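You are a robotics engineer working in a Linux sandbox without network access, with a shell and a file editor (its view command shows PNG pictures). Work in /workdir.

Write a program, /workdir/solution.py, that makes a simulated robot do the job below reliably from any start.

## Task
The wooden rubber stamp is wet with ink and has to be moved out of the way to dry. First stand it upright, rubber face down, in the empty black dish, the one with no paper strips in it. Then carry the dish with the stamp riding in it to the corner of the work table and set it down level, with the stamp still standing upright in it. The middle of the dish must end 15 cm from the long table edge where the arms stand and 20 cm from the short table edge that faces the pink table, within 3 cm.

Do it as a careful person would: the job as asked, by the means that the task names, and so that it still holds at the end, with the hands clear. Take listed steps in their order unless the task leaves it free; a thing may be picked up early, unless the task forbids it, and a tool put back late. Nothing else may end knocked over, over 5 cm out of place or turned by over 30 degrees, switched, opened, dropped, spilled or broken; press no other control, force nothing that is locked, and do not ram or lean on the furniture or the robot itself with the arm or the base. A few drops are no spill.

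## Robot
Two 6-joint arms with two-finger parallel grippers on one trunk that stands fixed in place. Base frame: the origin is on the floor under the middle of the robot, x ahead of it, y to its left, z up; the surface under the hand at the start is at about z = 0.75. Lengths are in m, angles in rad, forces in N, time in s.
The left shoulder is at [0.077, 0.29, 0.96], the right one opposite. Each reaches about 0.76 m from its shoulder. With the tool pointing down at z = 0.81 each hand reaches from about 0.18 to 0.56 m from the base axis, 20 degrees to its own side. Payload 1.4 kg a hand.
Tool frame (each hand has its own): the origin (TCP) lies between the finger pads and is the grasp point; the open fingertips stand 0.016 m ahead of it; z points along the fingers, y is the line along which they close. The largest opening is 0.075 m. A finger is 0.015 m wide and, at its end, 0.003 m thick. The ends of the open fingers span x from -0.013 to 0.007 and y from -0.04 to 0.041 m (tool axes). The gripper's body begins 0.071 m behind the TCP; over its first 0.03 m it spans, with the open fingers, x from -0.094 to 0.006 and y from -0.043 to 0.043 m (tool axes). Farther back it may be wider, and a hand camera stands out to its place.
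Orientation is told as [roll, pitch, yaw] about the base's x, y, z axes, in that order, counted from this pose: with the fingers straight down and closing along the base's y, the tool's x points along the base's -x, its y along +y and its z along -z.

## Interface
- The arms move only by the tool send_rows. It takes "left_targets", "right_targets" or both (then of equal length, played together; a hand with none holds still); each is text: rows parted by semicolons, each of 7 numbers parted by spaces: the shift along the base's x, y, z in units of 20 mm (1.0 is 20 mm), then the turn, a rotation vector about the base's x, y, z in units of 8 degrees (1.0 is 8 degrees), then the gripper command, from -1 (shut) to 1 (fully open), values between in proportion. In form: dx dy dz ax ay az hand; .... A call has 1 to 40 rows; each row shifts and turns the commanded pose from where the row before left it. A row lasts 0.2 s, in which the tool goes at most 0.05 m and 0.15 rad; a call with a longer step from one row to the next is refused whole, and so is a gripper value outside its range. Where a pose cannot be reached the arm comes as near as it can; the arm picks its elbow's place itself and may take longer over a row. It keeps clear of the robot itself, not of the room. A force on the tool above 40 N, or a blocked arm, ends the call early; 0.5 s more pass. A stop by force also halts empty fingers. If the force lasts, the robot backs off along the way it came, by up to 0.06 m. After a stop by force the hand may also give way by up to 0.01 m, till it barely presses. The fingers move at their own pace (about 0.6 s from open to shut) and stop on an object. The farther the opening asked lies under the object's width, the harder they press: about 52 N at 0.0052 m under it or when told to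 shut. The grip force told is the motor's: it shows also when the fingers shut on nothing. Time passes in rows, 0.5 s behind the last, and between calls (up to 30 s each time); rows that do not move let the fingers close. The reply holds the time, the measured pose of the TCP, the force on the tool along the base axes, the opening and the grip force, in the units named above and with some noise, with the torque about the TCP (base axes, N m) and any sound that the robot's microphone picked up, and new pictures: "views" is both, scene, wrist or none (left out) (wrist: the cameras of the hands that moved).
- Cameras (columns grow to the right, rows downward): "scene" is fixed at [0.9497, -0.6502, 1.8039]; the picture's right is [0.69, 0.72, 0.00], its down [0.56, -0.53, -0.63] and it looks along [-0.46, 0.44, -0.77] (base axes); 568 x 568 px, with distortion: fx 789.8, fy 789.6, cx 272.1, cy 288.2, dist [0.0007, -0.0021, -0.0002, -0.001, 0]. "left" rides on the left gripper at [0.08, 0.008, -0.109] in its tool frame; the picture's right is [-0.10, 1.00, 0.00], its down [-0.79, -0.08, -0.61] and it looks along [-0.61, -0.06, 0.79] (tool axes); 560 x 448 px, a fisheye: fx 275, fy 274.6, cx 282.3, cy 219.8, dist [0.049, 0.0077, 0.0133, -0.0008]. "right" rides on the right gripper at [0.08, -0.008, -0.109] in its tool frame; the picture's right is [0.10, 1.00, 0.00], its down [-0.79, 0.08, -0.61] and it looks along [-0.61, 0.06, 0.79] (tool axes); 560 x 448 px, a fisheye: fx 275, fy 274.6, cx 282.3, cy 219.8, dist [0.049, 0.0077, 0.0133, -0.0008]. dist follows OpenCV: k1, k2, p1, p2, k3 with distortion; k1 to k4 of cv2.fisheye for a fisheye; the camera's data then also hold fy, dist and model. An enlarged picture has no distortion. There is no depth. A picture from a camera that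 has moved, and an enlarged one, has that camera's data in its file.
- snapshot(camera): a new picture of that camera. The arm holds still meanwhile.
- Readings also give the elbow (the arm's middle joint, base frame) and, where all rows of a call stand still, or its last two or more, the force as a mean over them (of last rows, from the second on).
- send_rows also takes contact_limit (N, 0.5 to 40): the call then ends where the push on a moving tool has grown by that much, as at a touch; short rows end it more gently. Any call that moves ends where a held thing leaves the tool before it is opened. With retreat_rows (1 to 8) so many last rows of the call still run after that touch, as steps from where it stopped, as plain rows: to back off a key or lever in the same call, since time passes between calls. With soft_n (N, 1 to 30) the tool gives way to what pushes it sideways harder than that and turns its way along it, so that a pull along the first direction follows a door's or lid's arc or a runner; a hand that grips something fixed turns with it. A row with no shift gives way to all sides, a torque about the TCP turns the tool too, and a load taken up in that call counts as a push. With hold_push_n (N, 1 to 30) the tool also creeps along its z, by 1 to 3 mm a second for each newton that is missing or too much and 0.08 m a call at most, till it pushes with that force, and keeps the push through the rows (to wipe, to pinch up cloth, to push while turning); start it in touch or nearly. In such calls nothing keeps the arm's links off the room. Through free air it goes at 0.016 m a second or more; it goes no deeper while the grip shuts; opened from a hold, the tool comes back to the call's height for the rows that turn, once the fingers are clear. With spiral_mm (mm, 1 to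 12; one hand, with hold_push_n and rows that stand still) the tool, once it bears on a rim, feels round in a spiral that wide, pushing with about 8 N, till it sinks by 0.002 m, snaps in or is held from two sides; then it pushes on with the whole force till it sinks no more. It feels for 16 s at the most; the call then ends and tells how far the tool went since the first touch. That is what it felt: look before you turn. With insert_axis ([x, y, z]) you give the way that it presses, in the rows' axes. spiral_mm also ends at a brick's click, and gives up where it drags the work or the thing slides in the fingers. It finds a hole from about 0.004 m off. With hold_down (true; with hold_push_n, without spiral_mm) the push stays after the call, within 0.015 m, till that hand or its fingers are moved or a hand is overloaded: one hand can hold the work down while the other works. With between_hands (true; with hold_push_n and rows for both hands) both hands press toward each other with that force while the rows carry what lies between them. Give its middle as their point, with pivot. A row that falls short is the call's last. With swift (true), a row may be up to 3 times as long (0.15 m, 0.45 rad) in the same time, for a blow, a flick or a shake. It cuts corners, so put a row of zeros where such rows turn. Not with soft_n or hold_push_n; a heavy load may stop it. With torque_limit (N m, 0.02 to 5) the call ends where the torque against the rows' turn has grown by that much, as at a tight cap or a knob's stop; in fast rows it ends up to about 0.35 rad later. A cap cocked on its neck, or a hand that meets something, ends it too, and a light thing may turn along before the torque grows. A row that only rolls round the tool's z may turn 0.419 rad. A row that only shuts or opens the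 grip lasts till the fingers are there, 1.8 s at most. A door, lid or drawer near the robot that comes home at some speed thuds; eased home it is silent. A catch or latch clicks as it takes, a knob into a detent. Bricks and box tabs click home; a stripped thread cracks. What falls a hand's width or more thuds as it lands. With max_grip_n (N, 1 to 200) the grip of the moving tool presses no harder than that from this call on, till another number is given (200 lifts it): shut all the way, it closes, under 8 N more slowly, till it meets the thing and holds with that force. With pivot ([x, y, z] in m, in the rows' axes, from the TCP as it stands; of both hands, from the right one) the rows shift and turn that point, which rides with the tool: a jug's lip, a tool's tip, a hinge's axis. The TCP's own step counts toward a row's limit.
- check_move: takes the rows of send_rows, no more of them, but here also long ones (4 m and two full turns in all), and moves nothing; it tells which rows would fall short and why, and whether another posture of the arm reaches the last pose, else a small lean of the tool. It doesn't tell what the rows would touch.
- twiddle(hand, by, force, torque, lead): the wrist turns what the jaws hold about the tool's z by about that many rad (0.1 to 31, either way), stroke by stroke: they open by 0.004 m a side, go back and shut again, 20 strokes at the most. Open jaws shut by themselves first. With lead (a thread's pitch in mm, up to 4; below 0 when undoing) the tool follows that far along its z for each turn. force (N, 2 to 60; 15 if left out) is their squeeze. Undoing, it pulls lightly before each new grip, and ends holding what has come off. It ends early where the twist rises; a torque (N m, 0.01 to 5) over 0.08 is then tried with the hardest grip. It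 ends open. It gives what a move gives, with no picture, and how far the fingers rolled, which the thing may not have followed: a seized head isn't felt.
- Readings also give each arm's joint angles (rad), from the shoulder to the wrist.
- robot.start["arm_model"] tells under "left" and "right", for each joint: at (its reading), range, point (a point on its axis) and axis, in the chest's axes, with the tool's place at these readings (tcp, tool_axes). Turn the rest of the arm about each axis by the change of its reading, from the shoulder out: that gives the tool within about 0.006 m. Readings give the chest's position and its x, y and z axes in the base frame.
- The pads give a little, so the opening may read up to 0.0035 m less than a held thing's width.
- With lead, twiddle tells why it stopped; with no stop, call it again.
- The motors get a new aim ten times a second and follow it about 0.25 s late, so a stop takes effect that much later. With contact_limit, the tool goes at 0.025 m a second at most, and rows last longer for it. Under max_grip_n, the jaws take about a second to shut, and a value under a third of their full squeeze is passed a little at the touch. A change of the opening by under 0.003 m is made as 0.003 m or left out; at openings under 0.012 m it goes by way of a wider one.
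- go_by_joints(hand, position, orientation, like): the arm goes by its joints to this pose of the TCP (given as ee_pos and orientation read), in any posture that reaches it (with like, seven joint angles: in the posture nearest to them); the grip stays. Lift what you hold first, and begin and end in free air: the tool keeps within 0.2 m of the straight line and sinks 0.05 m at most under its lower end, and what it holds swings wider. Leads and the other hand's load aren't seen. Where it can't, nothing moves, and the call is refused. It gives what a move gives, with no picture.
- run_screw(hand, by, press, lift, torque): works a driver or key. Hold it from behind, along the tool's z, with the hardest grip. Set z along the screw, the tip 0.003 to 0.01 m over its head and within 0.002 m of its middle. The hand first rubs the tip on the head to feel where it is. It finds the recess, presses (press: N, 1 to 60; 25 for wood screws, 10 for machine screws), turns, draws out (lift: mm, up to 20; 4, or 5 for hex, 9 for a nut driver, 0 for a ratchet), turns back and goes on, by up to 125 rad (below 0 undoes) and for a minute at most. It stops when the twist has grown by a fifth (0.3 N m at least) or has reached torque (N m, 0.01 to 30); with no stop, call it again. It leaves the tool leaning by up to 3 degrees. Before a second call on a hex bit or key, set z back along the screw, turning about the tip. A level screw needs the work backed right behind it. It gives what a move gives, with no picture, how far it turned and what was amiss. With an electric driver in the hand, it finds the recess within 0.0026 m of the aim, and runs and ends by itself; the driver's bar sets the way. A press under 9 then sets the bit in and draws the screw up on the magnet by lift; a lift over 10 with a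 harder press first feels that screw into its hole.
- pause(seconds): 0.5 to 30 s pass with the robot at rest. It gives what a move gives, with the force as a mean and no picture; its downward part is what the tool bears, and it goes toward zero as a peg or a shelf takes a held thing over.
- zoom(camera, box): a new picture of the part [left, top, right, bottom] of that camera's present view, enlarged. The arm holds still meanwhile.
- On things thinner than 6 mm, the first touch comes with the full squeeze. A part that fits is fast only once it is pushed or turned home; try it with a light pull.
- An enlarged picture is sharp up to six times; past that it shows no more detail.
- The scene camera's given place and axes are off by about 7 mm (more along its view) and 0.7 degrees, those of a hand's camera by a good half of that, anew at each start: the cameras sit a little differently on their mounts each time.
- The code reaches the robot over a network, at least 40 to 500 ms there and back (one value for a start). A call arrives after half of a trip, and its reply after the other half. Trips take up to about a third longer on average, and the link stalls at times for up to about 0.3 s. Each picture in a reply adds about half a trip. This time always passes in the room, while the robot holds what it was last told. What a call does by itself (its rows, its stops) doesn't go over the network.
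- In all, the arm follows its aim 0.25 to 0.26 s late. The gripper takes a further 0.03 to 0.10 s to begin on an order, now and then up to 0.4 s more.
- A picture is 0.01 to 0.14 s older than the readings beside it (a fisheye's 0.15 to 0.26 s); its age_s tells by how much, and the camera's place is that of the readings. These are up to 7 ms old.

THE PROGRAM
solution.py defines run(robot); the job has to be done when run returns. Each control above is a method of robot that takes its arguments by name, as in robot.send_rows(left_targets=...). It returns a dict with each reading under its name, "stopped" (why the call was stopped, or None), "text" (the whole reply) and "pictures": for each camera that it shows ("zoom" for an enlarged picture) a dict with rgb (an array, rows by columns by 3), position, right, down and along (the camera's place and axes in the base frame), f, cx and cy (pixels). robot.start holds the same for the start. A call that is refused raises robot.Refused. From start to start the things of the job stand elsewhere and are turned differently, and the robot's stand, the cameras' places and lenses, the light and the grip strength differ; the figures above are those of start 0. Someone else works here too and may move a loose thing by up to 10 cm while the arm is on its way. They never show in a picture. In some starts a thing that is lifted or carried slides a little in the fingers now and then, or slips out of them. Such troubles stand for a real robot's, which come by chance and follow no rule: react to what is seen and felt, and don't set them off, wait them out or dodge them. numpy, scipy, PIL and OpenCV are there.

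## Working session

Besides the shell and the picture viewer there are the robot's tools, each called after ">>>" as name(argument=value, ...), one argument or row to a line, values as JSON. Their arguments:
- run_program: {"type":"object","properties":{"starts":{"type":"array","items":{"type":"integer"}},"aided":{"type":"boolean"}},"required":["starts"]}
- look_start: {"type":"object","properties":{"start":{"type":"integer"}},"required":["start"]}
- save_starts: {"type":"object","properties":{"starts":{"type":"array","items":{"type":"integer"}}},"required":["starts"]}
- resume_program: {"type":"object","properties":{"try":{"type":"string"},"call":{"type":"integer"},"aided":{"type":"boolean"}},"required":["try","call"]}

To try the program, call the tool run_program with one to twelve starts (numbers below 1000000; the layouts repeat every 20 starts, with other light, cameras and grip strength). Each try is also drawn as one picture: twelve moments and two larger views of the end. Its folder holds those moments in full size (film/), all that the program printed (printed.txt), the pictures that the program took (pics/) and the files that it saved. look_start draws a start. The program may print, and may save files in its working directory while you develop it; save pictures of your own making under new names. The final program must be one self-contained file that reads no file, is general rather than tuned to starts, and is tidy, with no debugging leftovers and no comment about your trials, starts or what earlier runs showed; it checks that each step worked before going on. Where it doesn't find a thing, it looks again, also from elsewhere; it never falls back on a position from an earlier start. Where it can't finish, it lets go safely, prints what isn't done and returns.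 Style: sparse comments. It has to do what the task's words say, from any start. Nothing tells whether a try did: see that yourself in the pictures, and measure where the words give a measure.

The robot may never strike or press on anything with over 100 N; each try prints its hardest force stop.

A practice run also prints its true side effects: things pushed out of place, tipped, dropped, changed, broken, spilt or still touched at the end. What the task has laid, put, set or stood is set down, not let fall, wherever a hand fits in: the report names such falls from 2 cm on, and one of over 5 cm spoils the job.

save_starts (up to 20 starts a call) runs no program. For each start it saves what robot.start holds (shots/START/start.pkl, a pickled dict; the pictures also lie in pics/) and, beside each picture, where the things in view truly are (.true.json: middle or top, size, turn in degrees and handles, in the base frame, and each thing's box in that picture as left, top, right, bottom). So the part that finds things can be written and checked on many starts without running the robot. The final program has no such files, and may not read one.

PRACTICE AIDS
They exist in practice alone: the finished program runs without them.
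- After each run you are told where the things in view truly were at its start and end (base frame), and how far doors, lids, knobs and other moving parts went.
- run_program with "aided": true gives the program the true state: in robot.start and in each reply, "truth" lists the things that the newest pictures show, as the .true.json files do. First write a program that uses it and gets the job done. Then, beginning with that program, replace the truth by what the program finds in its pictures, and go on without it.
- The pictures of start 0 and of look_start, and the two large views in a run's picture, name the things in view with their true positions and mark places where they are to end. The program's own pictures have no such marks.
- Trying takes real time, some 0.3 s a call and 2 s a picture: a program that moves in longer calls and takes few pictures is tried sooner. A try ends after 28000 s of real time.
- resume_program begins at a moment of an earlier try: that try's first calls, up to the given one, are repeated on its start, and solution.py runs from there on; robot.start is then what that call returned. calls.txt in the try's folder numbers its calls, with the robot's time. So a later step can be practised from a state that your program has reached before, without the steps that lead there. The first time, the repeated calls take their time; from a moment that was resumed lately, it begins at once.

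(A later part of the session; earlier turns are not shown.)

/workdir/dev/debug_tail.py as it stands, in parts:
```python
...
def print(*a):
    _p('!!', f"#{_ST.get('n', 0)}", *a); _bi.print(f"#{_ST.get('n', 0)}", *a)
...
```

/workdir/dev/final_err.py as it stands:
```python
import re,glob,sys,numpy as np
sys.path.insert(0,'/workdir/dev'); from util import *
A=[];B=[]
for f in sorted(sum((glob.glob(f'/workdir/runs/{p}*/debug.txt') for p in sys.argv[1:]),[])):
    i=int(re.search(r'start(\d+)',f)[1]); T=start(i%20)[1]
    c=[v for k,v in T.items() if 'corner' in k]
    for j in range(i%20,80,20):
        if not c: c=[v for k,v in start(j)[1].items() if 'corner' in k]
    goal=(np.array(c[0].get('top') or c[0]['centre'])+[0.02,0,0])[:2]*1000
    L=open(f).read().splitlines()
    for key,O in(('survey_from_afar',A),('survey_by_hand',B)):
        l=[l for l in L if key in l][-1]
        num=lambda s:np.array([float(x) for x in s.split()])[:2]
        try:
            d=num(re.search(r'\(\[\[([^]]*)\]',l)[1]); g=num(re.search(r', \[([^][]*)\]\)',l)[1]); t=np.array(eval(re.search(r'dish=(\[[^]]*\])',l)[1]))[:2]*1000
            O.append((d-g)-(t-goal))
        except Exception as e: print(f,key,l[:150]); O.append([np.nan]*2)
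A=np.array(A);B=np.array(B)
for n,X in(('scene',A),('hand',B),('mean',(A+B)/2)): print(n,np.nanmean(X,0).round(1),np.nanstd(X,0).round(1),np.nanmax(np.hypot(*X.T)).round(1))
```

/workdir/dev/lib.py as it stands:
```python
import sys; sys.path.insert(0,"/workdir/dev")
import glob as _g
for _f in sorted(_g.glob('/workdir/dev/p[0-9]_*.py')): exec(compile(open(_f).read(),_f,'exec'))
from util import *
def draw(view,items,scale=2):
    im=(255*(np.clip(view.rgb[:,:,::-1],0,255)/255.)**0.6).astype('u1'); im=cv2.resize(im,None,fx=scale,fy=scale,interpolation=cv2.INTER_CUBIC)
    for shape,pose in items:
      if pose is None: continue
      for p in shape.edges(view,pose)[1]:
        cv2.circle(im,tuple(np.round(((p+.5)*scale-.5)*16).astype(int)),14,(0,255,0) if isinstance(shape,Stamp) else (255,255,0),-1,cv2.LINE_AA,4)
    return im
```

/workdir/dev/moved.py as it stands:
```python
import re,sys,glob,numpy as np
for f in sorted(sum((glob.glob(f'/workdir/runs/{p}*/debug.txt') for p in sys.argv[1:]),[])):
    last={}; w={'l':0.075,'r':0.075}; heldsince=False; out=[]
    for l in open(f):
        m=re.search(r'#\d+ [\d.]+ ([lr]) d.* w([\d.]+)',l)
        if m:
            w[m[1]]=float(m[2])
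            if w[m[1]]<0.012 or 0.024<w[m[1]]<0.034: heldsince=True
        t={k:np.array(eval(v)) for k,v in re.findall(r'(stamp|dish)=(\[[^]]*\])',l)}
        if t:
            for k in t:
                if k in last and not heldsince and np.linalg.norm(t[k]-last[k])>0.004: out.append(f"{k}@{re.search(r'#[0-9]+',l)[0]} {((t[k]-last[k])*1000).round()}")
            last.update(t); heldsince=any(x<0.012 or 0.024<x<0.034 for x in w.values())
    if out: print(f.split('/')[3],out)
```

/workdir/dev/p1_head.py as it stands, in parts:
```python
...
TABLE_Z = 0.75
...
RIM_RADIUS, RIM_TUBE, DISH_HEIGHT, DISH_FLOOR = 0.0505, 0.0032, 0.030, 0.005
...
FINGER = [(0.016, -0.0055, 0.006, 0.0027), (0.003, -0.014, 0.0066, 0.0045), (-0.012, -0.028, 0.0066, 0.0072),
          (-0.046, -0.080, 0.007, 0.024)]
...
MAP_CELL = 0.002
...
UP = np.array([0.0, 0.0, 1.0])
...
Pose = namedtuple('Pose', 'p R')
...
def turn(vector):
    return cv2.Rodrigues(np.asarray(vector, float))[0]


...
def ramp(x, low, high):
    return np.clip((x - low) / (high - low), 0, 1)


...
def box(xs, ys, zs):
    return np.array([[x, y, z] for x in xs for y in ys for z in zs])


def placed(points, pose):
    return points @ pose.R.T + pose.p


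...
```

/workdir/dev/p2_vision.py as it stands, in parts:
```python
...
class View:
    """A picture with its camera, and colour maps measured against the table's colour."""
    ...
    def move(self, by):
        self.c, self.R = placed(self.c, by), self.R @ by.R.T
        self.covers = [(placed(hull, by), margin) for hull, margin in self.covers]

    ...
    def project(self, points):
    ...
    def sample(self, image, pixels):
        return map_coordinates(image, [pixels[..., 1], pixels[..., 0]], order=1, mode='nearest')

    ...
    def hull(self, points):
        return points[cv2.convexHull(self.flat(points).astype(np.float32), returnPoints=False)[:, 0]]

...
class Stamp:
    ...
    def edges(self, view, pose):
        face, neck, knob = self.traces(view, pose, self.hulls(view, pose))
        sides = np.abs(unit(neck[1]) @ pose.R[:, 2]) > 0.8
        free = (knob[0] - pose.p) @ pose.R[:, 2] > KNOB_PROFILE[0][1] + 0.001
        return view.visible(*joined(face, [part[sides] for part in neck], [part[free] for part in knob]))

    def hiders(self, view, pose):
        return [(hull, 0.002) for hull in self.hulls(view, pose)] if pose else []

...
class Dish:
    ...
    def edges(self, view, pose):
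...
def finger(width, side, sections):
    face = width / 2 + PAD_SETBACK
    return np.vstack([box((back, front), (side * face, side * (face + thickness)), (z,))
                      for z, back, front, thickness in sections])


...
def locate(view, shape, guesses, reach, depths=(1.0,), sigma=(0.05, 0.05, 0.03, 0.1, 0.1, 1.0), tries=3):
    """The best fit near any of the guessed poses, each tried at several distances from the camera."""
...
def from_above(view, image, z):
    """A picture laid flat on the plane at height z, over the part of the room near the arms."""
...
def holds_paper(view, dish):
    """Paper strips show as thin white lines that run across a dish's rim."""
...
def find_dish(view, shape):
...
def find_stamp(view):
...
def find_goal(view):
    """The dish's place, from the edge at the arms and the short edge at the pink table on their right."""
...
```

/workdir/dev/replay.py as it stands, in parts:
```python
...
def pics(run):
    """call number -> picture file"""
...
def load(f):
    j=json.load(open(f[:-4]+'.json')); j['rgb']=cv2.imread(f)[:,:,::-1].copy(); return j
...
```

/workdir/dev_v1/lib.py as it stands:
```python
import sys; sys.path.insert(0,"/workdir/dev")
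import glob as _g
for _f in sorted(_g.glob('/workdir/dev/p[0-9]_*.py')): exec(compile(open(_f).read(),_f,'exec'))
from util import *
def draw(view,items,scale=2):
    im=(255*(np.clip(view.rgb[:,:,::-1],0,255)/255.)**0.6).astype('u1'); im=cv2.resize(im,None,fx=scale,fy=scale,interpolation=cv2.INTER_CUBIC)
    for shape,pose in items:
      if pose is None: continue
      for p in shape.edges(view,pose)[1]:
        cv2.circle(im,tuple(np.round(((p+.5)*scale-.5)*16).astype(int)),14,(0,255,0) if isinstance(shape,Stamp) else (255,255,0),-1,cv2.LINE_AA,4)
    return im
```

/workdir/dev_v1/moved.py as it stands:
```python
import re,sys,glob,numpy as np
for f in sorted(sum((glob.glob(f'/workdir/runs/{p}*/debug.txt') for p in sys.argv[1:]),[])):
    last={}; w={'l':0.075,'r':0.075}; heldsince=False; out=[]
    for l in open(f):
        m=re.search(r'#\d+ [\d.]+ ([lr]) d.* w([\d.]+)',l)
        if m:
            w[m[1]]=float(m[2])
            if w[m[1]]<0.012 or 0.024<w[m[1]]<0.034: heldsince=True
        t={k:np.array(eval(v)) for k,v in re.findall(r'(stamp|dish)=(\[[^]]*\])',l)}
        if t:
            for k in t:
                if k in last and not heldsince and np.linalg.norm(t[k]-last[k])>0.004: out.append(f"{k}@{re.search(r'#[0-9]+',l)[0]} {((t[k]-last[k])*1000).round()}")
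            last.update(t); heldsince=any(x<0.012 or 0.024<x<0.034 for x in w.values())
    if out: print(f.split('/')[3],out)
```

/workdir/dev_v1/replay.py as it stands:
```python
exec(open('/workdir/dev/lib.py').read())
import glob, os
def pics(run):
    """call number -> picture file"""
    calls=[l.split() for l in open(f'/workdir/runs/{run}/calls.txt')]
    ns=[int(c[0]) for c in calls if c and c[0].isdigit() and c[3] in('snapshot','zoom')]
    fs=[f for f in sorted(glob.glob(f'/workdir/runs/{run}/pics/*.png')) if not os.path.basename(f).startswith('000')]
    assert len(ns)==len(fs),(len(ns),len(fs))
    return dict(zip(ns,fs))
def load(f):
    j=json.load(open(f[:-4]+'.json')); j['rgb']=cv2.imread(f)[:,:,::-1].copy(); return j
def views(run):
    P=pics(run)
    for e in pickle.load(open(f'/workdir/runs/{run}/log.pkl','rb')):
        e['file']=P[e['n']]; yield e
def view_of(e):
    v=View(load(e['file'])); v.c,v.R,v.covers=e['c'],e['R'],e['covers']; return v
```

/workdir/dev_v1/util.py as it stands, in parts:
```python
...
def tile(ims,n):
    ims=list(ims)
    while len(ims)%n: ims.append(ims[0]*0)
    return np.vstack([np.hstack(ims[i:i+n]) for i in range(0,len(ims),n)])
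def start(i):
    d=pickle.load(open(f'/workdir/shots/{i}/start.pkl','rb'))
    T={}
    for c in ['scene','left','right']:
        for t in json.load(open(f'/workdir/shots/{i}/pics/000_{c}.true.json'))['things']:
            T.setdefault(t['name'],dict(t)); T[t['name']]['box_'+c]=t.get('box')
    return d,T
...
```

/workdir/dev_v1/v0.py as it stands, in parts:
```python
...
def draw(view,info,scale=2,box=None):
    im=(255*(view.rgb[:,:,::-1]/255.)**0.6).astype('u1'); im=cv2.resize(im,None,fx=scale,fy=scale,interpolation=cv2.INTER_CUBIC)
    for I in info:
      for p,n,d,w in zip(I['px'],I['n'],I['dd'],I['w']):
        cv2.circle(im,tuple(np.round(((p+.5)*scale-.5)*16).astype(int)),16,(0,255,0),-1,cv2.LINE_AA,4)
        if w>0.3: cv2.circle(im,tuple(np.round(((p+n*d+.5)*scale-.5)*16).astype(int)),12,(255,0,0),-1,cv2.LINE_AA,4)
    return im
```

```bash
cd /workdir; grep -v '^      #' runs/013_start100/debug.txt | tail -22 | cut -c1-330; echo; grep -v '^      #' runs/013_start109/debug.txt | grep -v 'see_\|skew\|held_' | cut -c1-330; python3 dev/moved.py 013
```

```text
    held_dish #63: [[ 12.5 -49.3  24.2] y-143 t[ -0.7 -33.4]] 
    see_dish #65: [[ 460.5 -200.6  773.8] y-13 t[ 0.4 -0. ] q0.85] stamp=[0.455, -0.201, 0.827]y-167t1 dish=[0.454, -0.196, 0.798]y-112t1
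    held_dish #65: [[ 12.8 -49.4  24.8] y-143 t[ -0.5 -33.4]] 
    see_dish #67: [[ 453.2 -248.1  772.5] y-17 t[ 0.6 -0.1] q0.85] stamp=[0.448, -0.249, 0.826]y-170t1 dish=[0.448, -0.244, 0.797]y-115t1
    held_dish #67: [[ 12.9 -49.2  24.2] y-143 t[ -0.4 -33.3]] 
> lower #69 0.0117
< lower #76: None 
< carry_dish #79: None 
    find_stamp #83: [[ 460.5 -249.5  754.4] y8 t[-0.8  0.7] q0.90] 
    survey_from_afar #83: ([[ 461.8 -242.9  750. ] y0 t[0. 0.]], [[ 461.8 -248.5  755.6] y8 t[-0.8  0.7]], [ 458.4 -243.   750. ]) stamp=[0.451, -0.251, 0.794]y-171t0 dish=[0.451, -0.247, 0.765]y-116t0
    find_stamp #87: [[ 446.2 -247.   754.1] y11 t[ 0.8 -0. ] q0.76] 
    skew [ 1.2 -2.4  0. ] mount [1.3 3.4 1.5] q0.92 -> [[877.8 280.4 710.5] y-0 t[ 0. -0.]]
    survey_by_hand #87: ([[877.8 280.4 750. ] y-0 t[ 0. -0.]], [[ 445.4 -252.1  788.6] y11 t[-0.5  0.2]], [ 442.5 -272.3  750. ]) stamp=[0.451, -0.251, 0.794]y-171t0 dish=[0.451, -0.247, 0.765]y-116t0
    plan_carry #87: None 
!! #87 Looking again: the dish is out of reach.
    find_stamp #89: [[ 460.3 -249.7  754.2] y8 t[-0.8  0.7] q0.90] 
    survey_from_afar #89: ([[ 461.8 -242.9  750. ] y0 t[0. 0.]], [[ 461.8 -248.5  755.6] y8 t[-0.8  0.7]], [ 458.3 -243.   750. ]) stamp=[0.451, -0.251, 0.794]y-171t0 dish=[0.451, -0.247, 0.765]y-116t0
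    find_stamp #93: [[ 448.5 -250.4  754.8] y11 t[ 0.  -0.8] q0.78] 
    skew [ 1.4 -2.  -0. ] mount [1.3 3.4 1.5] q0.92 -> [[ 446.7 -245.2  746.1] y-0 t[-0. -0.]]
    survey_by_hand #93: ([[ 446.7 -245.2  750. ] y-0 t[-0. -0.]], [[ 447.5 -249.1  759.1] y11 t[ 0.4 -0.5]], [ 442.6 -248.2  750. ]) stamp=[0.451, -0.251, 0.794]y-171t0 dish=[0.451, -0.247, 0.765]y-116t0
!! #93 Done: the stamp stands in the dish, and the dish at the corner.
cpu 32 time 128.9

    find_stamp #5: [[500.5 272.4 777.8] y124 t[-1.1  1.2] q0.95] 
    survey_from_afar #5: ([[534.3  62.2 750. ] y0 t[0. 0.]], [[486.1 254.7 750.5] y124 t[-1.1  1.2]], [ 462.6 -236.7  750. ]) stamp=[0.505, 0.261, 0.789]y-55t0 dish=[0.554, 0.076, 0.765]y-131t0
    plan_carry #5: (Grip(0.21 right y52 p35 s-1), [ 462.6 -236.7  750. ], 0.2618) 
> stand_stamp #5 [[534.3  62.2 750. ] y0 t[0. 0.]] [[486.1 254.7 750.5] y124 t[-1.1  1.2]] Grip(0.37 left y18 p25 s0) Grip(0.21 right y52 p35 s-1)
> take_stamp #5 [[486.1 254.7 750.5] y124 t[-1.1  1.2]] Grip(0.37 left y18 p25 s0)
< take_stamp #17: ([[21.   0.3 52.6] y75 t[  0.3 -23.7]], 0.7511) 
> bring_stamp #18 [[20.7  0.4 52.9] y75 t[  0.1 -23.3]] [[534.3  62.2 750. ] y0 t[0. 0.]] Grip(0.21 right y52 p35 s-1)
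< bring_stamp #34: ([[558.9  72.9 771.4] y63 t[-1.3 -0.3]], [[553.6  75.7 754. ] y-0 t[0. 0.]]) 
> lower #34 0.0123
< lower #41: None 
< stand_stamp #44: None 
    find_stamp #48: [[553.1  87.4 789.9] y63 t[-5.5  3.1] q0.98] 
    survey_from_afar #48: ([[534.3  62.2 750. ] y0 t[0. 0.]], [[539.   57.5 758.5] y63 t[-5.5  3.1]], [ 462.6 -236.6  750. ]) stamp=[0.56, 0.074, 0.794]y-116t0 dish=[0.554, 0.076, 0.765]y-131t0
    plan_carry #48: (Grip(0.21 right y52 p35 s-1), [ 462.6 -236.6  750. ], 0.2618) 
> carry_dish #48 [[534.3  62.2 750. ] y0 t[0. 0.]] [[539.   57.5 758.5] y63 t[-5.5  3.1]] Grip(0.21 right y52 p35 s-1) [ 462.6 -236.6  750. ] 0.2618
> take_dish #48 [[534.3  62.2 750. ] y0 t[0. 0.]] [[539.   57.5 758.5] y63 t[-5.5  3.1]] Grip(0.21 right y52 p35 s-1)
< take_dish #65: ([[551.9  77.7 753. ] y-0 t[ 0. -0.]], [[555.8  75.1 760.4] y64 t[0.3 0.7]]) 
> lower #80 0.0119
< lower #88: None 
< carry_dish #91: None 
    find_stamp #95: [[ 472.5 -217.4  784.9] y20 t[-1.8  1. ] q0.97] 
    survey_from_afar #95: ([[ 452.7 -251.4  750. ] y0 t[0. 0.]], [[ 456.1 -258.7  756.2] y20 t[-1.8  1. ]], [ 462.6 -236.5  750. ]) stamp=[0.485, -0.227, 0.794]y-159t0 dish=[0.481, -0.222, 0.765]y-174t0
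    find_stamp #99: [[ 480.1 -232.5  753.7] y21 t[-0.7 -0.8] q0.84] 
    survey_by_hand #99: ([[923.4 426.7 750. ] y0 t[ 0. -0.]], [[ 468.  -260.2  862.8] y21 t[-7.6  2.2]], [ 495. -318.  750.]) stamp=[0.485, -0.227, 0.794]y-159t0 dish=[0.481, -0.222, 0.765]y-174t0
    plan_carry #99: None 
!! #99 Looking again: the dish is out of reach.
    find_stamp #101: [[ 472.6 -217.2  785. ] y20 t[-1.8  1. ] q0.97] 
    survey_from_afar #101: ([[ 452.7 -251.4  750. ] y0 t[0. 0.]], [[ 456.1 -258.8  756.2] y20 t[-1.8  1. ]], [ 462.6 -236.5  750. ]) stamp=[0.485, -0.227, 0.794]y-159t0 dish=[0.481, -0.222, 0.765]y-174t0
    find_stamp #105: [[ 486.7 -256.7  758.9] y21 t[-7.4 -2.7] q0.88] 
    survey_by_hand #105: ([[ 478.4 -222.7  750. ] y0 t[-0. -0.]], [[ 481.2 -228.   759.9] y21 t[ 0.9 -1.1]], [ 493.9 -201.3  750. ]) stamp=[0.485, -0.227, 0.794]y-159t0 dish=[0.481, -0.222, 0.765]y-174t0
    plan_carry #105: (Grip(0.02 right y10 p25 s-1), [ 493.9 -201.3  750. ], 0.2618) 
> carry_dish #105 [[ 478.4 -222.7  750. ] y0 t[-0. -0.]] [[ 481.2 -228.   759.9] y21 t[ 0.9 -1.1]] Grip(0.02 right y10 p25 s-1) [ 493.9 -201.3  750. ] 0.2618
> take_dish #105 [[ 478.4 -222.7  750. ] y0 t[-0. -0.]] [[ 481.2 -228.   759.9] y21 t[ 0.9 -1.1]] Grip(0.02 right y10 p25 s-1)
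< take_dish #118: ([[ 478.7 -218.4  749.6] y-0 t[ 0. -0.]], [[ 480.7 -223.6  757.2] y20 t[0.6 0.6]]) 
> lower #125 0.0114
< lower #131: None 
< carry_dish #134: None 
    find_stamp #138: [[ 492.3 -194.7  784.6] y17 t[-1.9  1. ] q0.97] 
    survey_from_afar #138: ([[ 473.6 -226.4  750. ] y0 t[0. 0.]], [[ 477.  -234.5  756.2] y17 t[-1.9  1. ]], [ 462.6 -236.7  750. ]) stamp=[0.504, -0.204, 0.794]y-161t0 dish=[0.501, -0.198, 0.765]y-177t0
    find_stamp #142: [[ 503.3 -207.6  752.7] y18 t[ 0.2 -0.8] q0.88] 
    survey_by_hand #142: ([[926.6 424.6 750. ] y1 t[ 0. -0.]], [[ 489.8 -240.3  854.3] y18 t[-7.7  2.5]], [ 496.6 -321.1  750. ]) stamp=[0.504, -0.204, 0.794]y-161t0 dish=[0.501, -0.198, 0.765]y-177t0
    plan_carry #142: None 
!! #142 Looking again: the dish is out of reach.
    find_stamp #144: [[ 492.3 -194.8  784.5] y17 t[-1.9  1. ] q0.97] 
    survey_from_afar #144: ([[ 473.6 -226.4  750. ] y0 t[0. 0.]], [[ 477.  -234.5  756.2] y17 t[-1.9  1. ]], [ 462.6 -236.5  750. ]) stamp=[0.504, -0.204, 0.794]y-161t0 dish=[0.501, -0.198, 0.765]y-177t0
    find_stamp #148: [[ 510.6 -233.9  759.5] y19 t[-6.6 -5.7] q0.91] 
    survey_by_hand #148: ([[819.8 280.5 750. ] y0 t[0. 0.]], [[ 514.3 -237.7  751.8] y19 t[-7.6 -6.7]], [ 503.4 -247.2  750. ]) stamp=[0.504, -0.204, 0.794]y-161t0 dish=[0.501, -0.198, 0.765]y-177t0
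    plan_carry #148: None 
!! #148 Looking again: the dish is out of reach.
    find_stamp #150: [[ 492.3 -194.7  784.6] y17 t[-1.9  1. ] q0.97] 
    survey_from_afar #150: ([[ 473.6 -226.4  750. ] y0 t[0. 0.]], [[ 477.  -234.5  756.2] y17 t[-1.9  1. ]], [ 462.6 -236.4  750. ]) stamp=[0.504, -0.204, 0.794]y-161t0 dish=[0.501, -0.198, 0.765]y-177t0
    find_stamp #154: [[ 514.5 -234.5  764.5] y19 t[-6.7 -7.1] q0.90] 
    survey_by_hand #154: ([[822.3 277.2 750. ] y-0 t[0. 0.]], [[ 518.  -241.1  753.2] y19 t[-8.5 -8. ]], [ 507.6 -252.9  750. ]) stamp=[0.504, -0.204, 0.794]y-161t0 dish=[0.501, -0.198, 0.765]y-177t0
    plan_carry #154: None 
!! #154 Looking again: the dish is out of reach.
    find_stamp #156: [[ 492.3 -194.8  784.5] y17 t[-1.9  1. ] q0.97] 
    survey_from_afar #156: ([[ 473.6 -226.4  750. ] y0 t[0. 0.]], [[ 477.  -234.5  756.2] y17 t[-1.9  1. ]], [ 462.5 -236.6  750. ]) stamp=[0.504, -0.204, 0.794]y-161t0 dish=[0.501, -0.198, 0.765]y-177t0
    find_stamp #160: [[ 520.5 -236.6  768.4] y20 t[-7.5 -8.3] q0.90] 
!! #160 Looking again: a thing that should stand flat is tilted.
    find_stamp #162: [[ 492.3 -194.8  784.5] y17 t[-1.9  1. ] q0.97] 
    survey_from_afar #162: ([[ 473.6 -226.4  750. ] y0 t[0. 0.]], [[ 477.  -234.5  756.2] y17 t[-1.9  1. ]], [ 462.5 -236.5  750. ]) stamp=[0.504, -0.204, 0.794]y-161t0 dish=[0.501, -0.198, 0.765]y-177t0
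    find_stamp #166: [[ 522.1 -237.   767.4] y19 t[-7.9 -7.4] q0.88] 
    survey_by_hand #166: ([[ 498.2 -200.5  750. ] y-0 t[-0. -0.]], [[ 501.7 -206.4  759.3] y19 t[ 1.  -1.4]], [ 494.4 -202.8  750. ]) stamp=[0.504, -0.204, 0.794]y-161t0 dish=[0.501, -0.198, 0.765]y-177t0
!! #166 Done: the stamp stands in the dish, and the dish at the corner.
cpu 22 time 235.6
```

```bash
cd /workdir; cat dev/replay.py; ls runs/013_start100/pics | tail -20; ls runs/013_start109/pics | tail -50 | tr '\n' ' '; cat runs/013_start109/calls.txt | sed -n 92,106p | cut -c1-200
```

```text
exec(open('/workdir/dev/lib.py').read())
import glob, os, re
def pics(run):
    """call number -> picture file"""
    calls=[l.split() for l in open(f'/workdir/runs/{run}/calls.txt')]
    ns=[int(c[0]) for c in calls if c and c[0].isdigit() and c[3] in('snapshot','zoom')]
    fs=[f for f in sorted(glob.glob(f'/workdir/runs/{run}/pics/*.png')) if not os.path.basename(f).startswith('000')]
    if len(fs)==len(ns)+1:
        n=int(re.search(r'#(\d+) PREPARED',open(f'/workdir/runs/{run}/debug.txt').read())[1]); ns=sorted(ns+[n])
    assert len(ns)==len(fs),(len(ns),len(fs))
    return dict(zip(ns,fs))
def load(f):
    j=json.load(open(f[:-4]+'.json')); j['rgb']=cv2.imread(f)[:,:,::-1].copy(); return j
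def views(run):
    P=pics(run)
    for e in pickle.load(open(f'/workdir/runs/{run}/log.pkl','rb')):
        e['file']=P[e['n']]; yield e
def view_of(e):
    v=View(load(e['file'])); v.c,v.R,v.covers=e['c'],e['R'],e['covers']; return v
073_right.json
073_right.png
075_right.json
075_right.png
078_right.json
078_right.png
080_right.json
080_right.png
098_scene.json
098_scene.png
099_zoom.json
099_zoom.png
102_right.json
102_right.png
105_scene.json
105_scene.png
106_zoom.json
106_zoom.png
109_right.json
109_right.png
122_scene.json 122_scene.png 123_zoom.json 123_zoom.png 126_right.json 126_right.png 131_right.json 131_right.png 136_right.json 136_right.png 138_right.json 138_right.png 142_right.json 142_right.png 144_right.json 144_right.png 147_right.json 147_right.png 149_right.json 149_right.png 164_scene.json 164_scene.png 165_zoom.json 165_zoom.png 168_right.json 168_right.png 170_scene.json 170_scene.png 171_zoom.json 171_zoom.png 174_right.json 174_right.png 176_scene.json 176_scene.png 177_zoom.json 177_zoom.png 180_right.json 180_right.png 182_scene.json 182_scene.png 183_zoom.json 183_zoom.png 186_right.json 186_right.png 188_scene.json 188_scene.png 189_zoom.json 189_zoom.png 192_right.json 192_right.png 92 124.3 s send_rows
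93 127.5 s send_rows
94 127.7 s snapshot
95 128.2 s zoom
96 131.2 s send_rows
97 133.5 s send_rows
98 133.6 s snapshot
99 136.2 s send_rows
100 140.4 s snapshot
101 140.9 s zoom
102 143.8 s send_rows
103 145.3 s send_rows
104 145.4 s snapshot
105 148.0 s send_rows
106 151.9 s send_rows
```

```bash
cd /workdir; cat > /tmp/a.py <<'E'
exec(open('/workdir/dev/replay.py').read())
ims=[]
for r,n in (('013_start100',86),('013_start100',92),('013_start109',98),('013_start109',141),('013_start109',147),('013_start109',104)):
    P=pics(r); v=View(load(P[n])); st=find_stamp(v)
    shape=Dish(Stamp().hiders(v,st))
    black, shown, points = from_above(v, v.black, TABLE_Z + DISH_HEIGHT)
    rr = MAP_CELL * np.hypot(*np.mgrid[-36:37, -36:37])
    score = np.zeros(black.shape, np.float32)
    for radius in np.array([0.92, 1.0, 1.08]) * (RIM_RADIUS + RIM_TUBE):
        inner, outer = ((np.abs(rr - radius - d) < 0.003).astype(np.float32) for d in (-0.005, 0.005))
        score = np.maximum(score, cv2.filter2D(black, -1, inner / inner.sum()) + cv2.filter2D(shown - black, -1, outer / outer.sum()) - 1)
    items=[(Stamp(),st)]
    for _ in range(3):
        at = np.unravel_index(score.argmax(), score.shape); s=score[at]
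        score[np.linalg.norm(points - points[at], axis=-1) < 0.06] = 0
        dish = locate(v, shape, [Pose(points[at] - UP * DISH_HEIGHT, np.eye(3))], 0.009, (0.92, 0.96, 1.0, 1.04, 1.08))
        print(r,n,'%.2f'%s,dish.p.round(3),'%.2f'%dish.quality,holds_paper(v,dish))
        items.append((shape,dish))
    ims.append(draw(v,items,1))
cv2.imwrite('/workdir/pics/a.png',tile(ims,3))
E
python3 /tmp/a.py
```

```text
013_start100 86 0.81 [ 0.441 -0.257  0.745] 0.96 False
013_start100 86 0.40 [ 0.917 -0.302  0.737] 0.43 False
013_start100 86 0.36 [0.825 0.222 0.724] 0.50 False
013_start100 92 0.82 [ 0.441 -0.256  0.745] 0.96 False
013_start100 92 0.39 [ 0.91  -0.298  0.738] 0.43 False
013_start100 92 0.35 [0.819 0.219 0.727] 0.48 True
013_start109 98 0.78 [ 0.481 -0.228  0.751] 0.83 False
013_start109 98 0.32 [0.923 0.437 0.774] 0.53 False
013_start109 98 0.29 [ 0.411 -0.447  0.75 ] 0.17 False
013_start109 141 0.75 [ 0.501 -0.206  0.751] 0.83 False
013_start109 141 0.33 [0.98  0.501 0.752] 0.59 False
013_start109 141 0.28 [ 0.415 -0.453  0.74 ] 0.15 False
013_start109 147 0.74 [ 0.5   -0.204  0.749] 0.82 False
013_start109 147 0.46 [1.008 0.544 0.733] 0.57 False
013_start109 147 0.34 [ 0.901 -0.25   0.76 ] 0.38 False
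013_start109 104 0.78 [ 0.48  -0.228  0.75 ] 0.86 False
013_start109 104 0.44 [0.954 0.478 0.757] 0.53 False
013_start109 104 0.43 [ 0.917 -0.244  0.766] 0.40 False
```

View /workdir/pics/a.png

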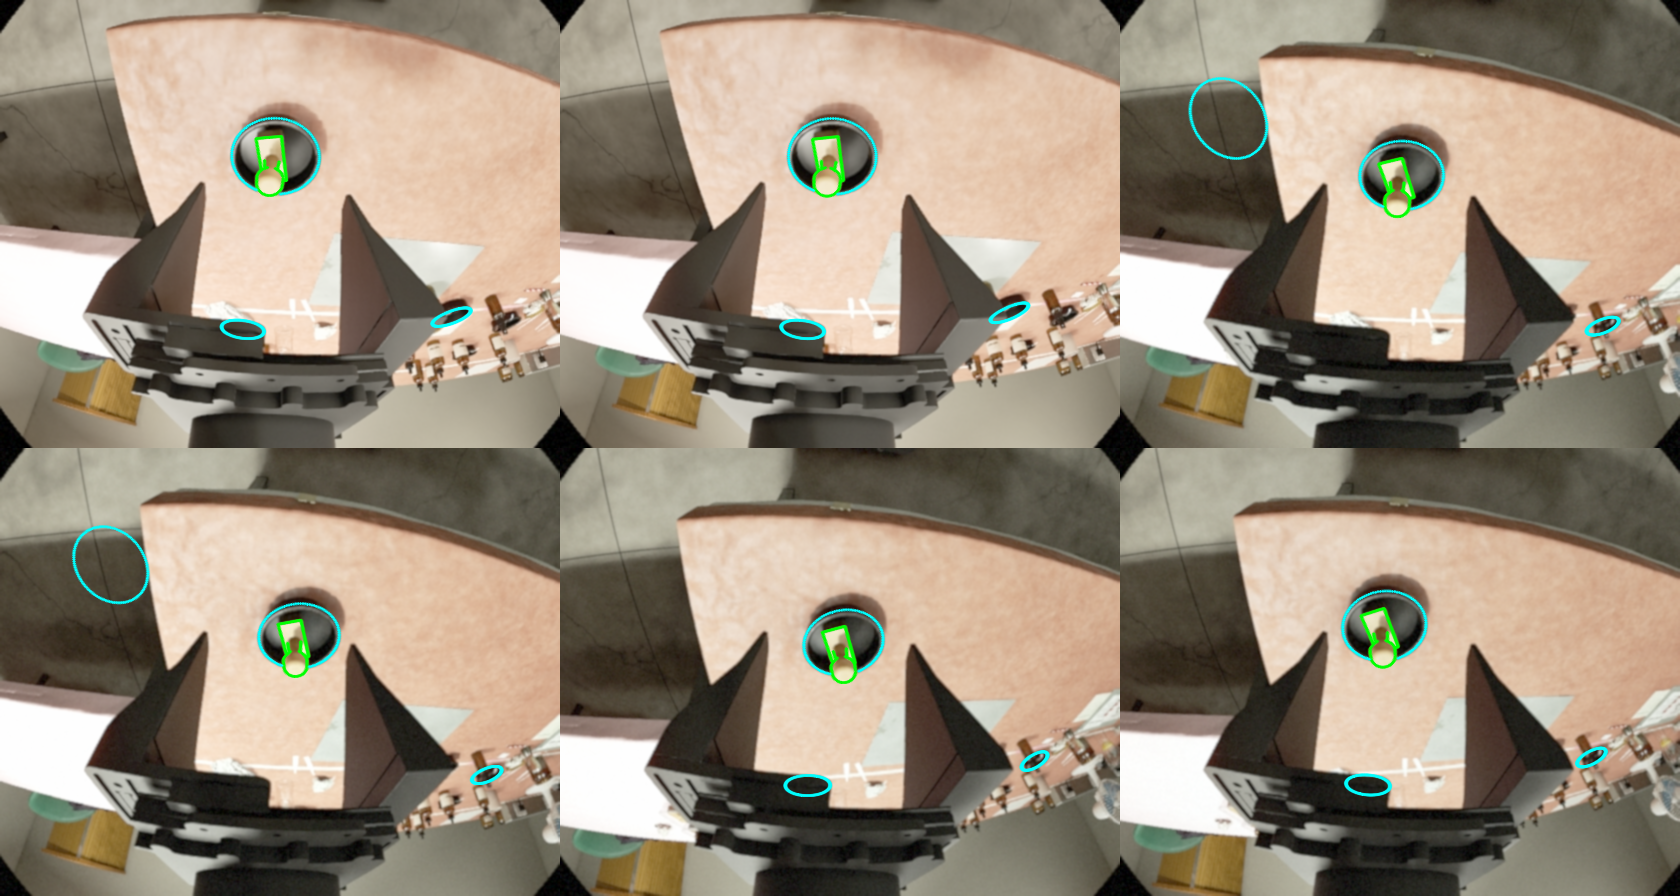

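```bash
cd /workdir; cat > /tmp/a.py <<'E'
exec(open('/workdir/dev/replay.py').read())
for r,n in (('013_start100',86),('013_start100',92),('013_start109',98),('013_start109',141),('013_start109',147),('013_start109',104)):
  for sk in (0,0.01,-0.02,0.03):
    P=pics(r); v=View(load(P[n])); R=turn([sk,-sk,0]); v.move(Pose(v.c-R@v.c,R)); st=find_stamp(v)
    shape=Dish(Stamp().hiders(v,st))
    dish=locate(v,shape,[Pose(st.p-UP*0.005,np.eye(3))],0.012,(0.96,1,1.04))
    a = np.linspace(0, 2 * np.pi, 360, endpoint=False)
    radii = RIM_RADIUS + np.linspace(-0.012, 0.012, 9)
    rings = dish.p + UP * DISH_HEIGHT + radii[:, None, None] * np.c_[np.cos(a), np.sin(a), 0 * a]
    white = ramp(v.light, 0.9, 1.1) * (v.redness < 0.35) * (v.wood < 0.3)
    crossing = v.sample(white, v.project(rings)) > 0.5
    print(r,n,sk,'%.2f'%dish.quality,crossing.sum(1),[int(np.median(np.nonzero(c)[0])) if c.any() else -1 for c in crossing])
E
python3 /tmp/a.py
```

```text
013_start100 86 0 0.96 [13 22  0  0  0  0  0  0  0] [227, 226, -1, -1, -1, -1, -1, -1, -1]
013_start100 86 0.01 0.95 [10 21  0  0  0  0  0  0  0] [226, 226, -1, -1, -1, -1, -1, -1, -1]
013_start100 86 -0.02 0.96 [18 19  0  0  0  0  0  0  0] [227, 228, -1, -1, -1, -1, -1, -1, -1]
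013_start100 86 0.03 0.96 [ 0 18 12  0  0  0  0  0  0] [-1, 225, 225, -1, -1, -1, -1, -1, -1]
013_start100 92 0 0.96 [ 0 15  0  0  0  0  0  0  0] [-1, 227, -1, -1, -1, -1, -1, -1, -1]
013_start100 92 0.01 0.96 [ 0 12  0  0  0  0  0  0  0] [-1, 226, -1, -1, -1, -1, -1, -1, -1]
013_start100 92 -0.02 0.96 [0 0 0 0 0 0 0 0 0] [-1, -1, -1, -1, -1, -1, -1, -1, -1]
013_start100 92 0.03 0.96 [0 0 0 0 0 0 0 0 0] [-1, -1, -1, -1, -1, -1, -1, -1, -1]
013_start109 98 0 0.83 [0 0 0 0 0 0 0 0 0] [-1, -1, -1, -1, -1, -1, -1, -1, -1]
013_start109 98 0.01 0.83 [0 0 0 0 0 0 0 0 0] [-1, -1, -1, -1, -1, -1, -1, -1, -1]
013_start109 98 -0.02 0.83 [0 0 0 0 0 0 0 0 0] [-1, -1, -1, -1, -1, -1, -1, -1, -1]
013_start109 98 0.03 0.83 [0 0 0 0 0 0 0 0 0] [-1, -1, -1, -1, -1, -1, -1, -1, -1]
013_start109 141 0 0.84 [0 0 0 0 0 0 0 0 0] [-1, -1, -1, -1, -1, -1, -1, -1, -1]
013_start109 141 0.01 0.84 [0 0 0 0 0 0 0 0 0] [-1, -1, -1, -1, -1, -1, -1, -1, -1]
013_start109 141 -0.02 0.84 [0 0 0 0 0 0 0 0 0] [-1, -1, -1, -1, -1, -1, -1, -1, -1]
013_start109 141 0.03 0.84 [0 0 0 0 0 0 0 0 0] [-1, -1, -1, -1, -1, -1, -1, -1, -1]
013_start109 147 0 0.83 [0 0 0 0 0 0 0 0 0] [-1, -1, -1, -1, -1, -1, -1, -1, -1]
013_start109 147 0.01 0.82 [0 0 0 0 0 0 0 0 0] [-1, -1, -1, -1, -1, -1, -1, -1, -1]
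013_start109 147 -0.02 0.83 [0 0 0 0 0 0 0 0 0] [-1, -1, -1, -1, -1, -1, -1, -1, -1]
013_start109 147 0.03 0.82 [0 0 0 0 0 0 0 0 0] [-1, -1, -1, -1, -1, -1, -1, -1, -1]
013_start109 104 0 0.86 [0 0 0 0 0 0 0 0 0] [-1, -1, -1, -1, -1, -1, -1, -1, -1]
013_start109 104 0.01 0.86 [0 0 0 0 0 0 0 0 0] [-1, -1, -1, -1, -1, -1, -1, -1, -1]
013_start109 104 -0.02 0.86 [0 0 0 0 0 0 0 0 0] [-1, -1, -1, -1, -1, -1, -1, -1, -1]
013_start109 104 0.03 0.86 [0 0 0 0 0 0 0 0 0] [-1, -1, -1, -1, -1, -1, -1, -1, -1]
```

```bash
cd /workdir; cat >> dev/replay.py <<'E'
MOUNT={'left':(np.array([0.08,0.008,-0.109]),np.array([[-0.10,1,0],[-0.79,-0.08,-0.61],[-0.61,-0.06,0.79]])),
       'right':(np.array([0.08,-0.008,-0.109]),np.array([[0.10,1,0],[-0.79,0.08,-0.61],[-0.61,0.06,0.79]]))}
def hand_view(f,width=0.075):
    v=View(load(f)); c,A=MOUNT['left' if 'left' in os.path.basename(f) else 'right']; u,_,vt=np.linalg.svd(A); A=u@vt
    R=v.R.T@A; tool=Pose(v.c-R@c,R)
    parts=[finger(width,side,FINGER[k:k+2]) for side in(-1,1) for k in range(3)]; parts.append(box((-0.094,0.008),(-0.07,0.07),(-0.046,-0.12)))
    v.covers=[(v.hull(placed(p,tool)),0.002) for p in parts]; return v
E
cat > /tmp/a.py <<'E'
exec(open('/workdir/dev/replay.py').read())
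_l=locate
def locate(view,shape,*a,**k):
    r=_l(view,shape,*a,**k)
    if isinstance(shape,Dish): print('   ',r.p.round(3),'%.2f'%r.quality,len(shape.edges(view,r)[0]),holds_paper(view,r))
    return r
for r,n in (('013_start100',86),('013_start109',98),('013_start109',141),('013_start109',147)):
    v=hand_view(pics(r)[n]); st=find_stamp(v); print(r,n)
    d=find_dish(v,Dish(Stamp().hiders(v,st))); print(d.p.round(3))
E
python3 /tmp/a.py
```

```text
013_start100 86
    [ 0.441 -0.257  0.745] 0.96 109 False
    [ 0.832 -0.308  0.763] 0.00 0 True
    [0.733 0.13  0.758] 0.00 0 False
[ 0.441 -0.257  0.745]
013_start109 98
    [ 0.481 -0.228  0.751] 0.83 106 False
    [0.921 0.436 0.774] 0.91 56 False
    [ 0.411 -0.447  0.75 ] 0.17 120 False
[0.921 0.436 0.774]
013_start109 141
    [ 0.501 -0.206  0.751] 0.83 106 False
    [0.895 0.403 0.785] 0.95 58 False
    [ 0.415 -0.453  0.74 ] 0.15 120 False
[0.895 0.403 0.785]
013_start109 147
    [ 0.5   -0.204  0.749] 0.82 105 False
    [0.947 0.47  0.759] 0.95 47 False
    [ 0.858 -0.26   0.76 ] 0.00 0 False
[0.947 0.47  0.759]
```

```bash
cd /workdir; cat > /tmp/a.py <<'E'
exec(open('/workdir/dev/replay.py').read())
P=pics('013_start109'); f=P[sorted(P)[0]]; v=View(load(f)); print(v.c)
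g=find_goal(v); print(g)
im=v.rgb[:,:,::-1].astype('u1'); im=cv2.resize(im,None,fx=2,fy=2,interpolation=cv2.INTER_CUBIC)
c=g-[0.15,0.2,0]
for p in [c+[0,y,0] for y in np.arange(0,0.8,0.03)]+[c+[x,0,0] for x in np.arange(0,0.5,0.03)]:
    cv2.circle(im,tuple(np.round(v.project(p)*2+.5).astype(int)),2,(0,0,255),-1)
cv2.imwrite('/workdir/pics/a.png',im)
E
python3 /tmp/a.py; python3 dev/final_err.py 013
```

```text
[0.8395 0.6905 1.4538]
[ 0.46256207 -0.23671558  0.75      ]
scene [ 3.3 -1.2] [2.4 3.3] 12.9
hand [ 2.6 -1. ] [0.8 1.3] 4.1
mean [ 2.9 -1.1] [1.3 1.9] 7.7
```

View /workdir/pics/a.png

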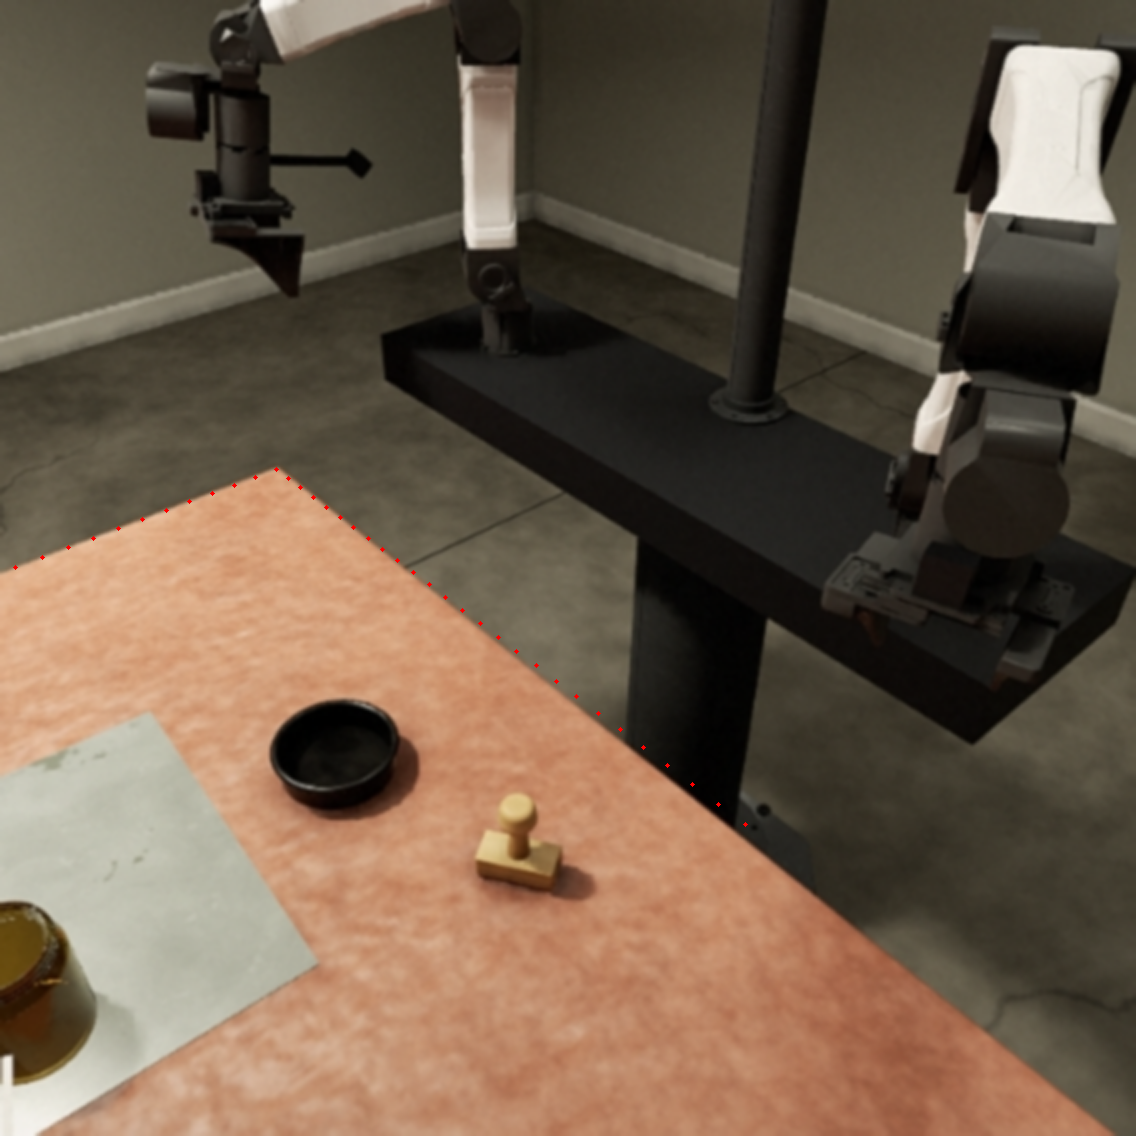

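```bash
cd /workdir; cat > /tmp/a.py <<'E'
import re,glob,sys,numpy as np,json
for f in sorted(glob.glob('/workdir/runs/0[01]*/debug.txt')):
    d=f[:-9]; 
    try: T={t['name']:t for t in json.load(open(glob.glob(d+'pics/000_scene.true.json')[0]))['things']}
    except Exception as e:
        i=int(re.search(r'start(\d+)',f)[1]); T={t['name']:t for t in json.load(open(f'/workdir/shots/{i%20}/pics/000_scene.true.json'))['things']}
    l=[l for l in open(f) if 'stamp=' in l and 'dish=' in l][0]
    t={k:np.array(eval(v)) for k,v in re.findall(r'(stamp|dish)=(\[[^]]*\])',l)}
    try: print(d.split('/')[3], ((t['stamp']-T['rubber stamp']['centre'])*1000).round(), ((t['dish']-T['empty dish']['centre'])*1000).round())
    except KeyError: print(d,'n/a')
E
python3 /tmp/a.py | awk '{print}' | column -c 200; ls runs/013_start103; cat runs/013_start103/printed.txt; grep -n -B12 -A6 'left the tool' runs/013_start103/debug.txt | cut -c1-250 | head -60
```

```text
calls.txt
debug.txt
film
film.png
log.pkl
pics
printed.txt
solution.py
#76 Looking again: the left arm stopped in row 7 (left hand): the held thing left the tool; the commanded pose is now the measured one.
#126 Done: the stamp stands in the dish, and the dish at the corner.
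117-      #68 81.8 l d[0. 0. 0.] a[0. 0. 0.] -> [543.3  92.9 773.7] F[-1.6, 1.1, 1.9] w0.0058  
118-< take_dish #68: ([[563.8 138.5 748.9] y-1 t[ 0. -0.]], [[571.4 142.7 755.8] y161 t[-0.4  0.1]]) 
119-    see_dish #69: [[557.8 137.6 749. ] y-1 t[-0.1  0. ] q0.74] stamp=[0.565, 0.146, 0.794]y-10t0 dish=[0.557, 0.141, 0.765]y23t0
120-    held_dish #69: [[13.2 47.  20.9] y161 t[ -0.1 -32.4]] 
121-      #70 83.8 l d[ 0.  0. 28.] a[0. 0. 0.] -> [531.6  98.6 777.3] F[-0.5, 0.7, -5.0] w0.0056  
122-      #71 85.7 l d[11.7 -5.7 24.4] a[-1.4 -2.9  0.1] -> [540.1  94.  798. ] F[1.8, -1.4, -3.6] w0.0056  
123-      #72 86.6 l d[ 3.2 -1.1  3.7] a[-0.3 -1.2  0.2] -> [543.8  91.4 802.7] F[2.4, -1.5, -2.8] w0.0056  
124-    see_dish #73: [[556.2 135.8 778.8] y-1 t[0.1 0.5] q0.78] stamp=[0.565, 0.145, 0.821]y-10t1 dish=[0.557, 0.139, 0.792]y23t1
125-    held_dish #73: [[14.2 46.2 19. ] y161 t[  0.3 -32.7]] 
126-      #74 89.4 l d[-24.1 -76.2  -1.9] a[-0.3 -0.9  1.1] -> [524.1  15.4 814. ] F[-4.6, 3.9, -1.5] w0.0056  
127-    see_dish #75: [[536.6  59.9 789.4] y-0 t[-0.5 -1.4] q0.75] stamp=[0.545, 0.07, 0.832]y-9t2 dish=[0.538, 0.064, 0.803]y24t2
128-    held_dish #75: [[14.7 46.4 19.4] y161 t[  0.1 -33. ]] 
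129:      #76 92.0 l d[-25.5 -67.5 -12.6] a[0.3 1.  1.2] -> [508.9 -50.8 814.1] F[1.7, -0.6, 0.1] w0.0 stopped in row 7 (left hand): the held thing left the tool; the commanded pose is now the measured one 
130:!! #76 Looking again: the left arm stopped in row 7 (left hand): the held thing left the tool; the commanded pose is now the measured one.
131-      #77 93.6 l d[0. 0. 0.] a[0. 0. 0.] -> [509.1 -50.4 814. ] F[1.2, 0.3, 0.2] w0.018  
132-      #78 95.8 l d[ 0.  0. 66.] a[0. 0. 0.] -> [507.4 -48.6 866.8] F[-0.4, 0.2, -2.9] w0.018  
133-      #79 96.7 l d[0.  0.  3.2] a[0. 0. 0.] -> [507.7 -49.  870.7] F[0.0, -0.1, -2.5] w0.018  
134-      #80 101.3 l d[-225.9  484.8   99.3] a[-0.2 30.2 31.4] -> [281.9 432.7 981.5] F[-2.7, -2.1, -2.2] w0.018  
135-    find_stamp #82: [[527.5  26.6 751.7] y171 t[-0.2  1. ] q0.97] 
136-    survey_from_afar #82: ([[524.3  22.5 750. ] y0 t[0. 0.]], [[530.4  27.6 755.6] y171 t[-0.2  1. ]], [ 550.9 -137.   750. ]) stamp=[0.528, 0.021, 0.794]y-9t0 dish=[0.522, 0.016, 0.765]y23t0bash: column: command not found
```

```bash
cd /workdir; python3 /tmp/a.py | grep -v '\[-\?0\. \+-\?0\. \+-\?0\.\] \[-\?0\. \+-\?0\. \+-\?0\.\]' | head -50; cat > /tmp/b.py <<'E'
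import re,glob,numpy as np
Z=[]
for f in sorted(glob.glob('/workdir/runs/0[01]*/debug.txt')):
    if '012_' in f: continue
    L=open(f).read().splitlines(); z=[]
    for a,b in zip(L,L[1:]):
        if 'held_dish' in b and 'dish=' in a:
            z.append(round(eval(re.search(r'dish=(\[[^]]*\])',a)[1])[2]*1000-765))
    print(f.split('/')[3],z); Z+= [x for x in z if x>3]
print(np.percentile(Z,[0,5,50,95,100]))
E
python3 /tmp/b.py
```

```text
009_start1 []
009_start10 []
009_start2 []
009_start3 []
009_start4 []
009_start5 []
009_start6 []
009_start7 []
009_start8 []
009_start9 []
010_start11 []
010_start12 []
010_start13 []
010_start14 []
010_start15 []
010_start16 []
010_start17 []
010_start18 []
010_start19 []
010_start23 []
010_start24 []
010_start25 []
013_start100 [0, 26, 35, 33, 32]
013_start101 [0, 22, 34, 32, 31]
013_start102 [0, 25, 33, 32, 31, 31]
013_start103 [0, 27, 38, 0, 22, 33, 32, 42, 30]
013_start104 [1, 25, 33, 31, 34]
013_start105 [0, 26, 34, 31, 30, 30]
013_start106 [0, 23, 38, 33, 27, 34]
013_start107 [1, 25, 35, 30, 30]
013_start108 [1, 25, 34, 30, 32]
013_start109 [0, 21, 34, 35, 34, 33, 0, 25, 38]
013_start110 [0, 27, 36, 34, 33]
013_start111 [0, 27, 32, 38, 29, 0, 22, 33, 28]
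[21. 22. 32. 38. 42.]
```

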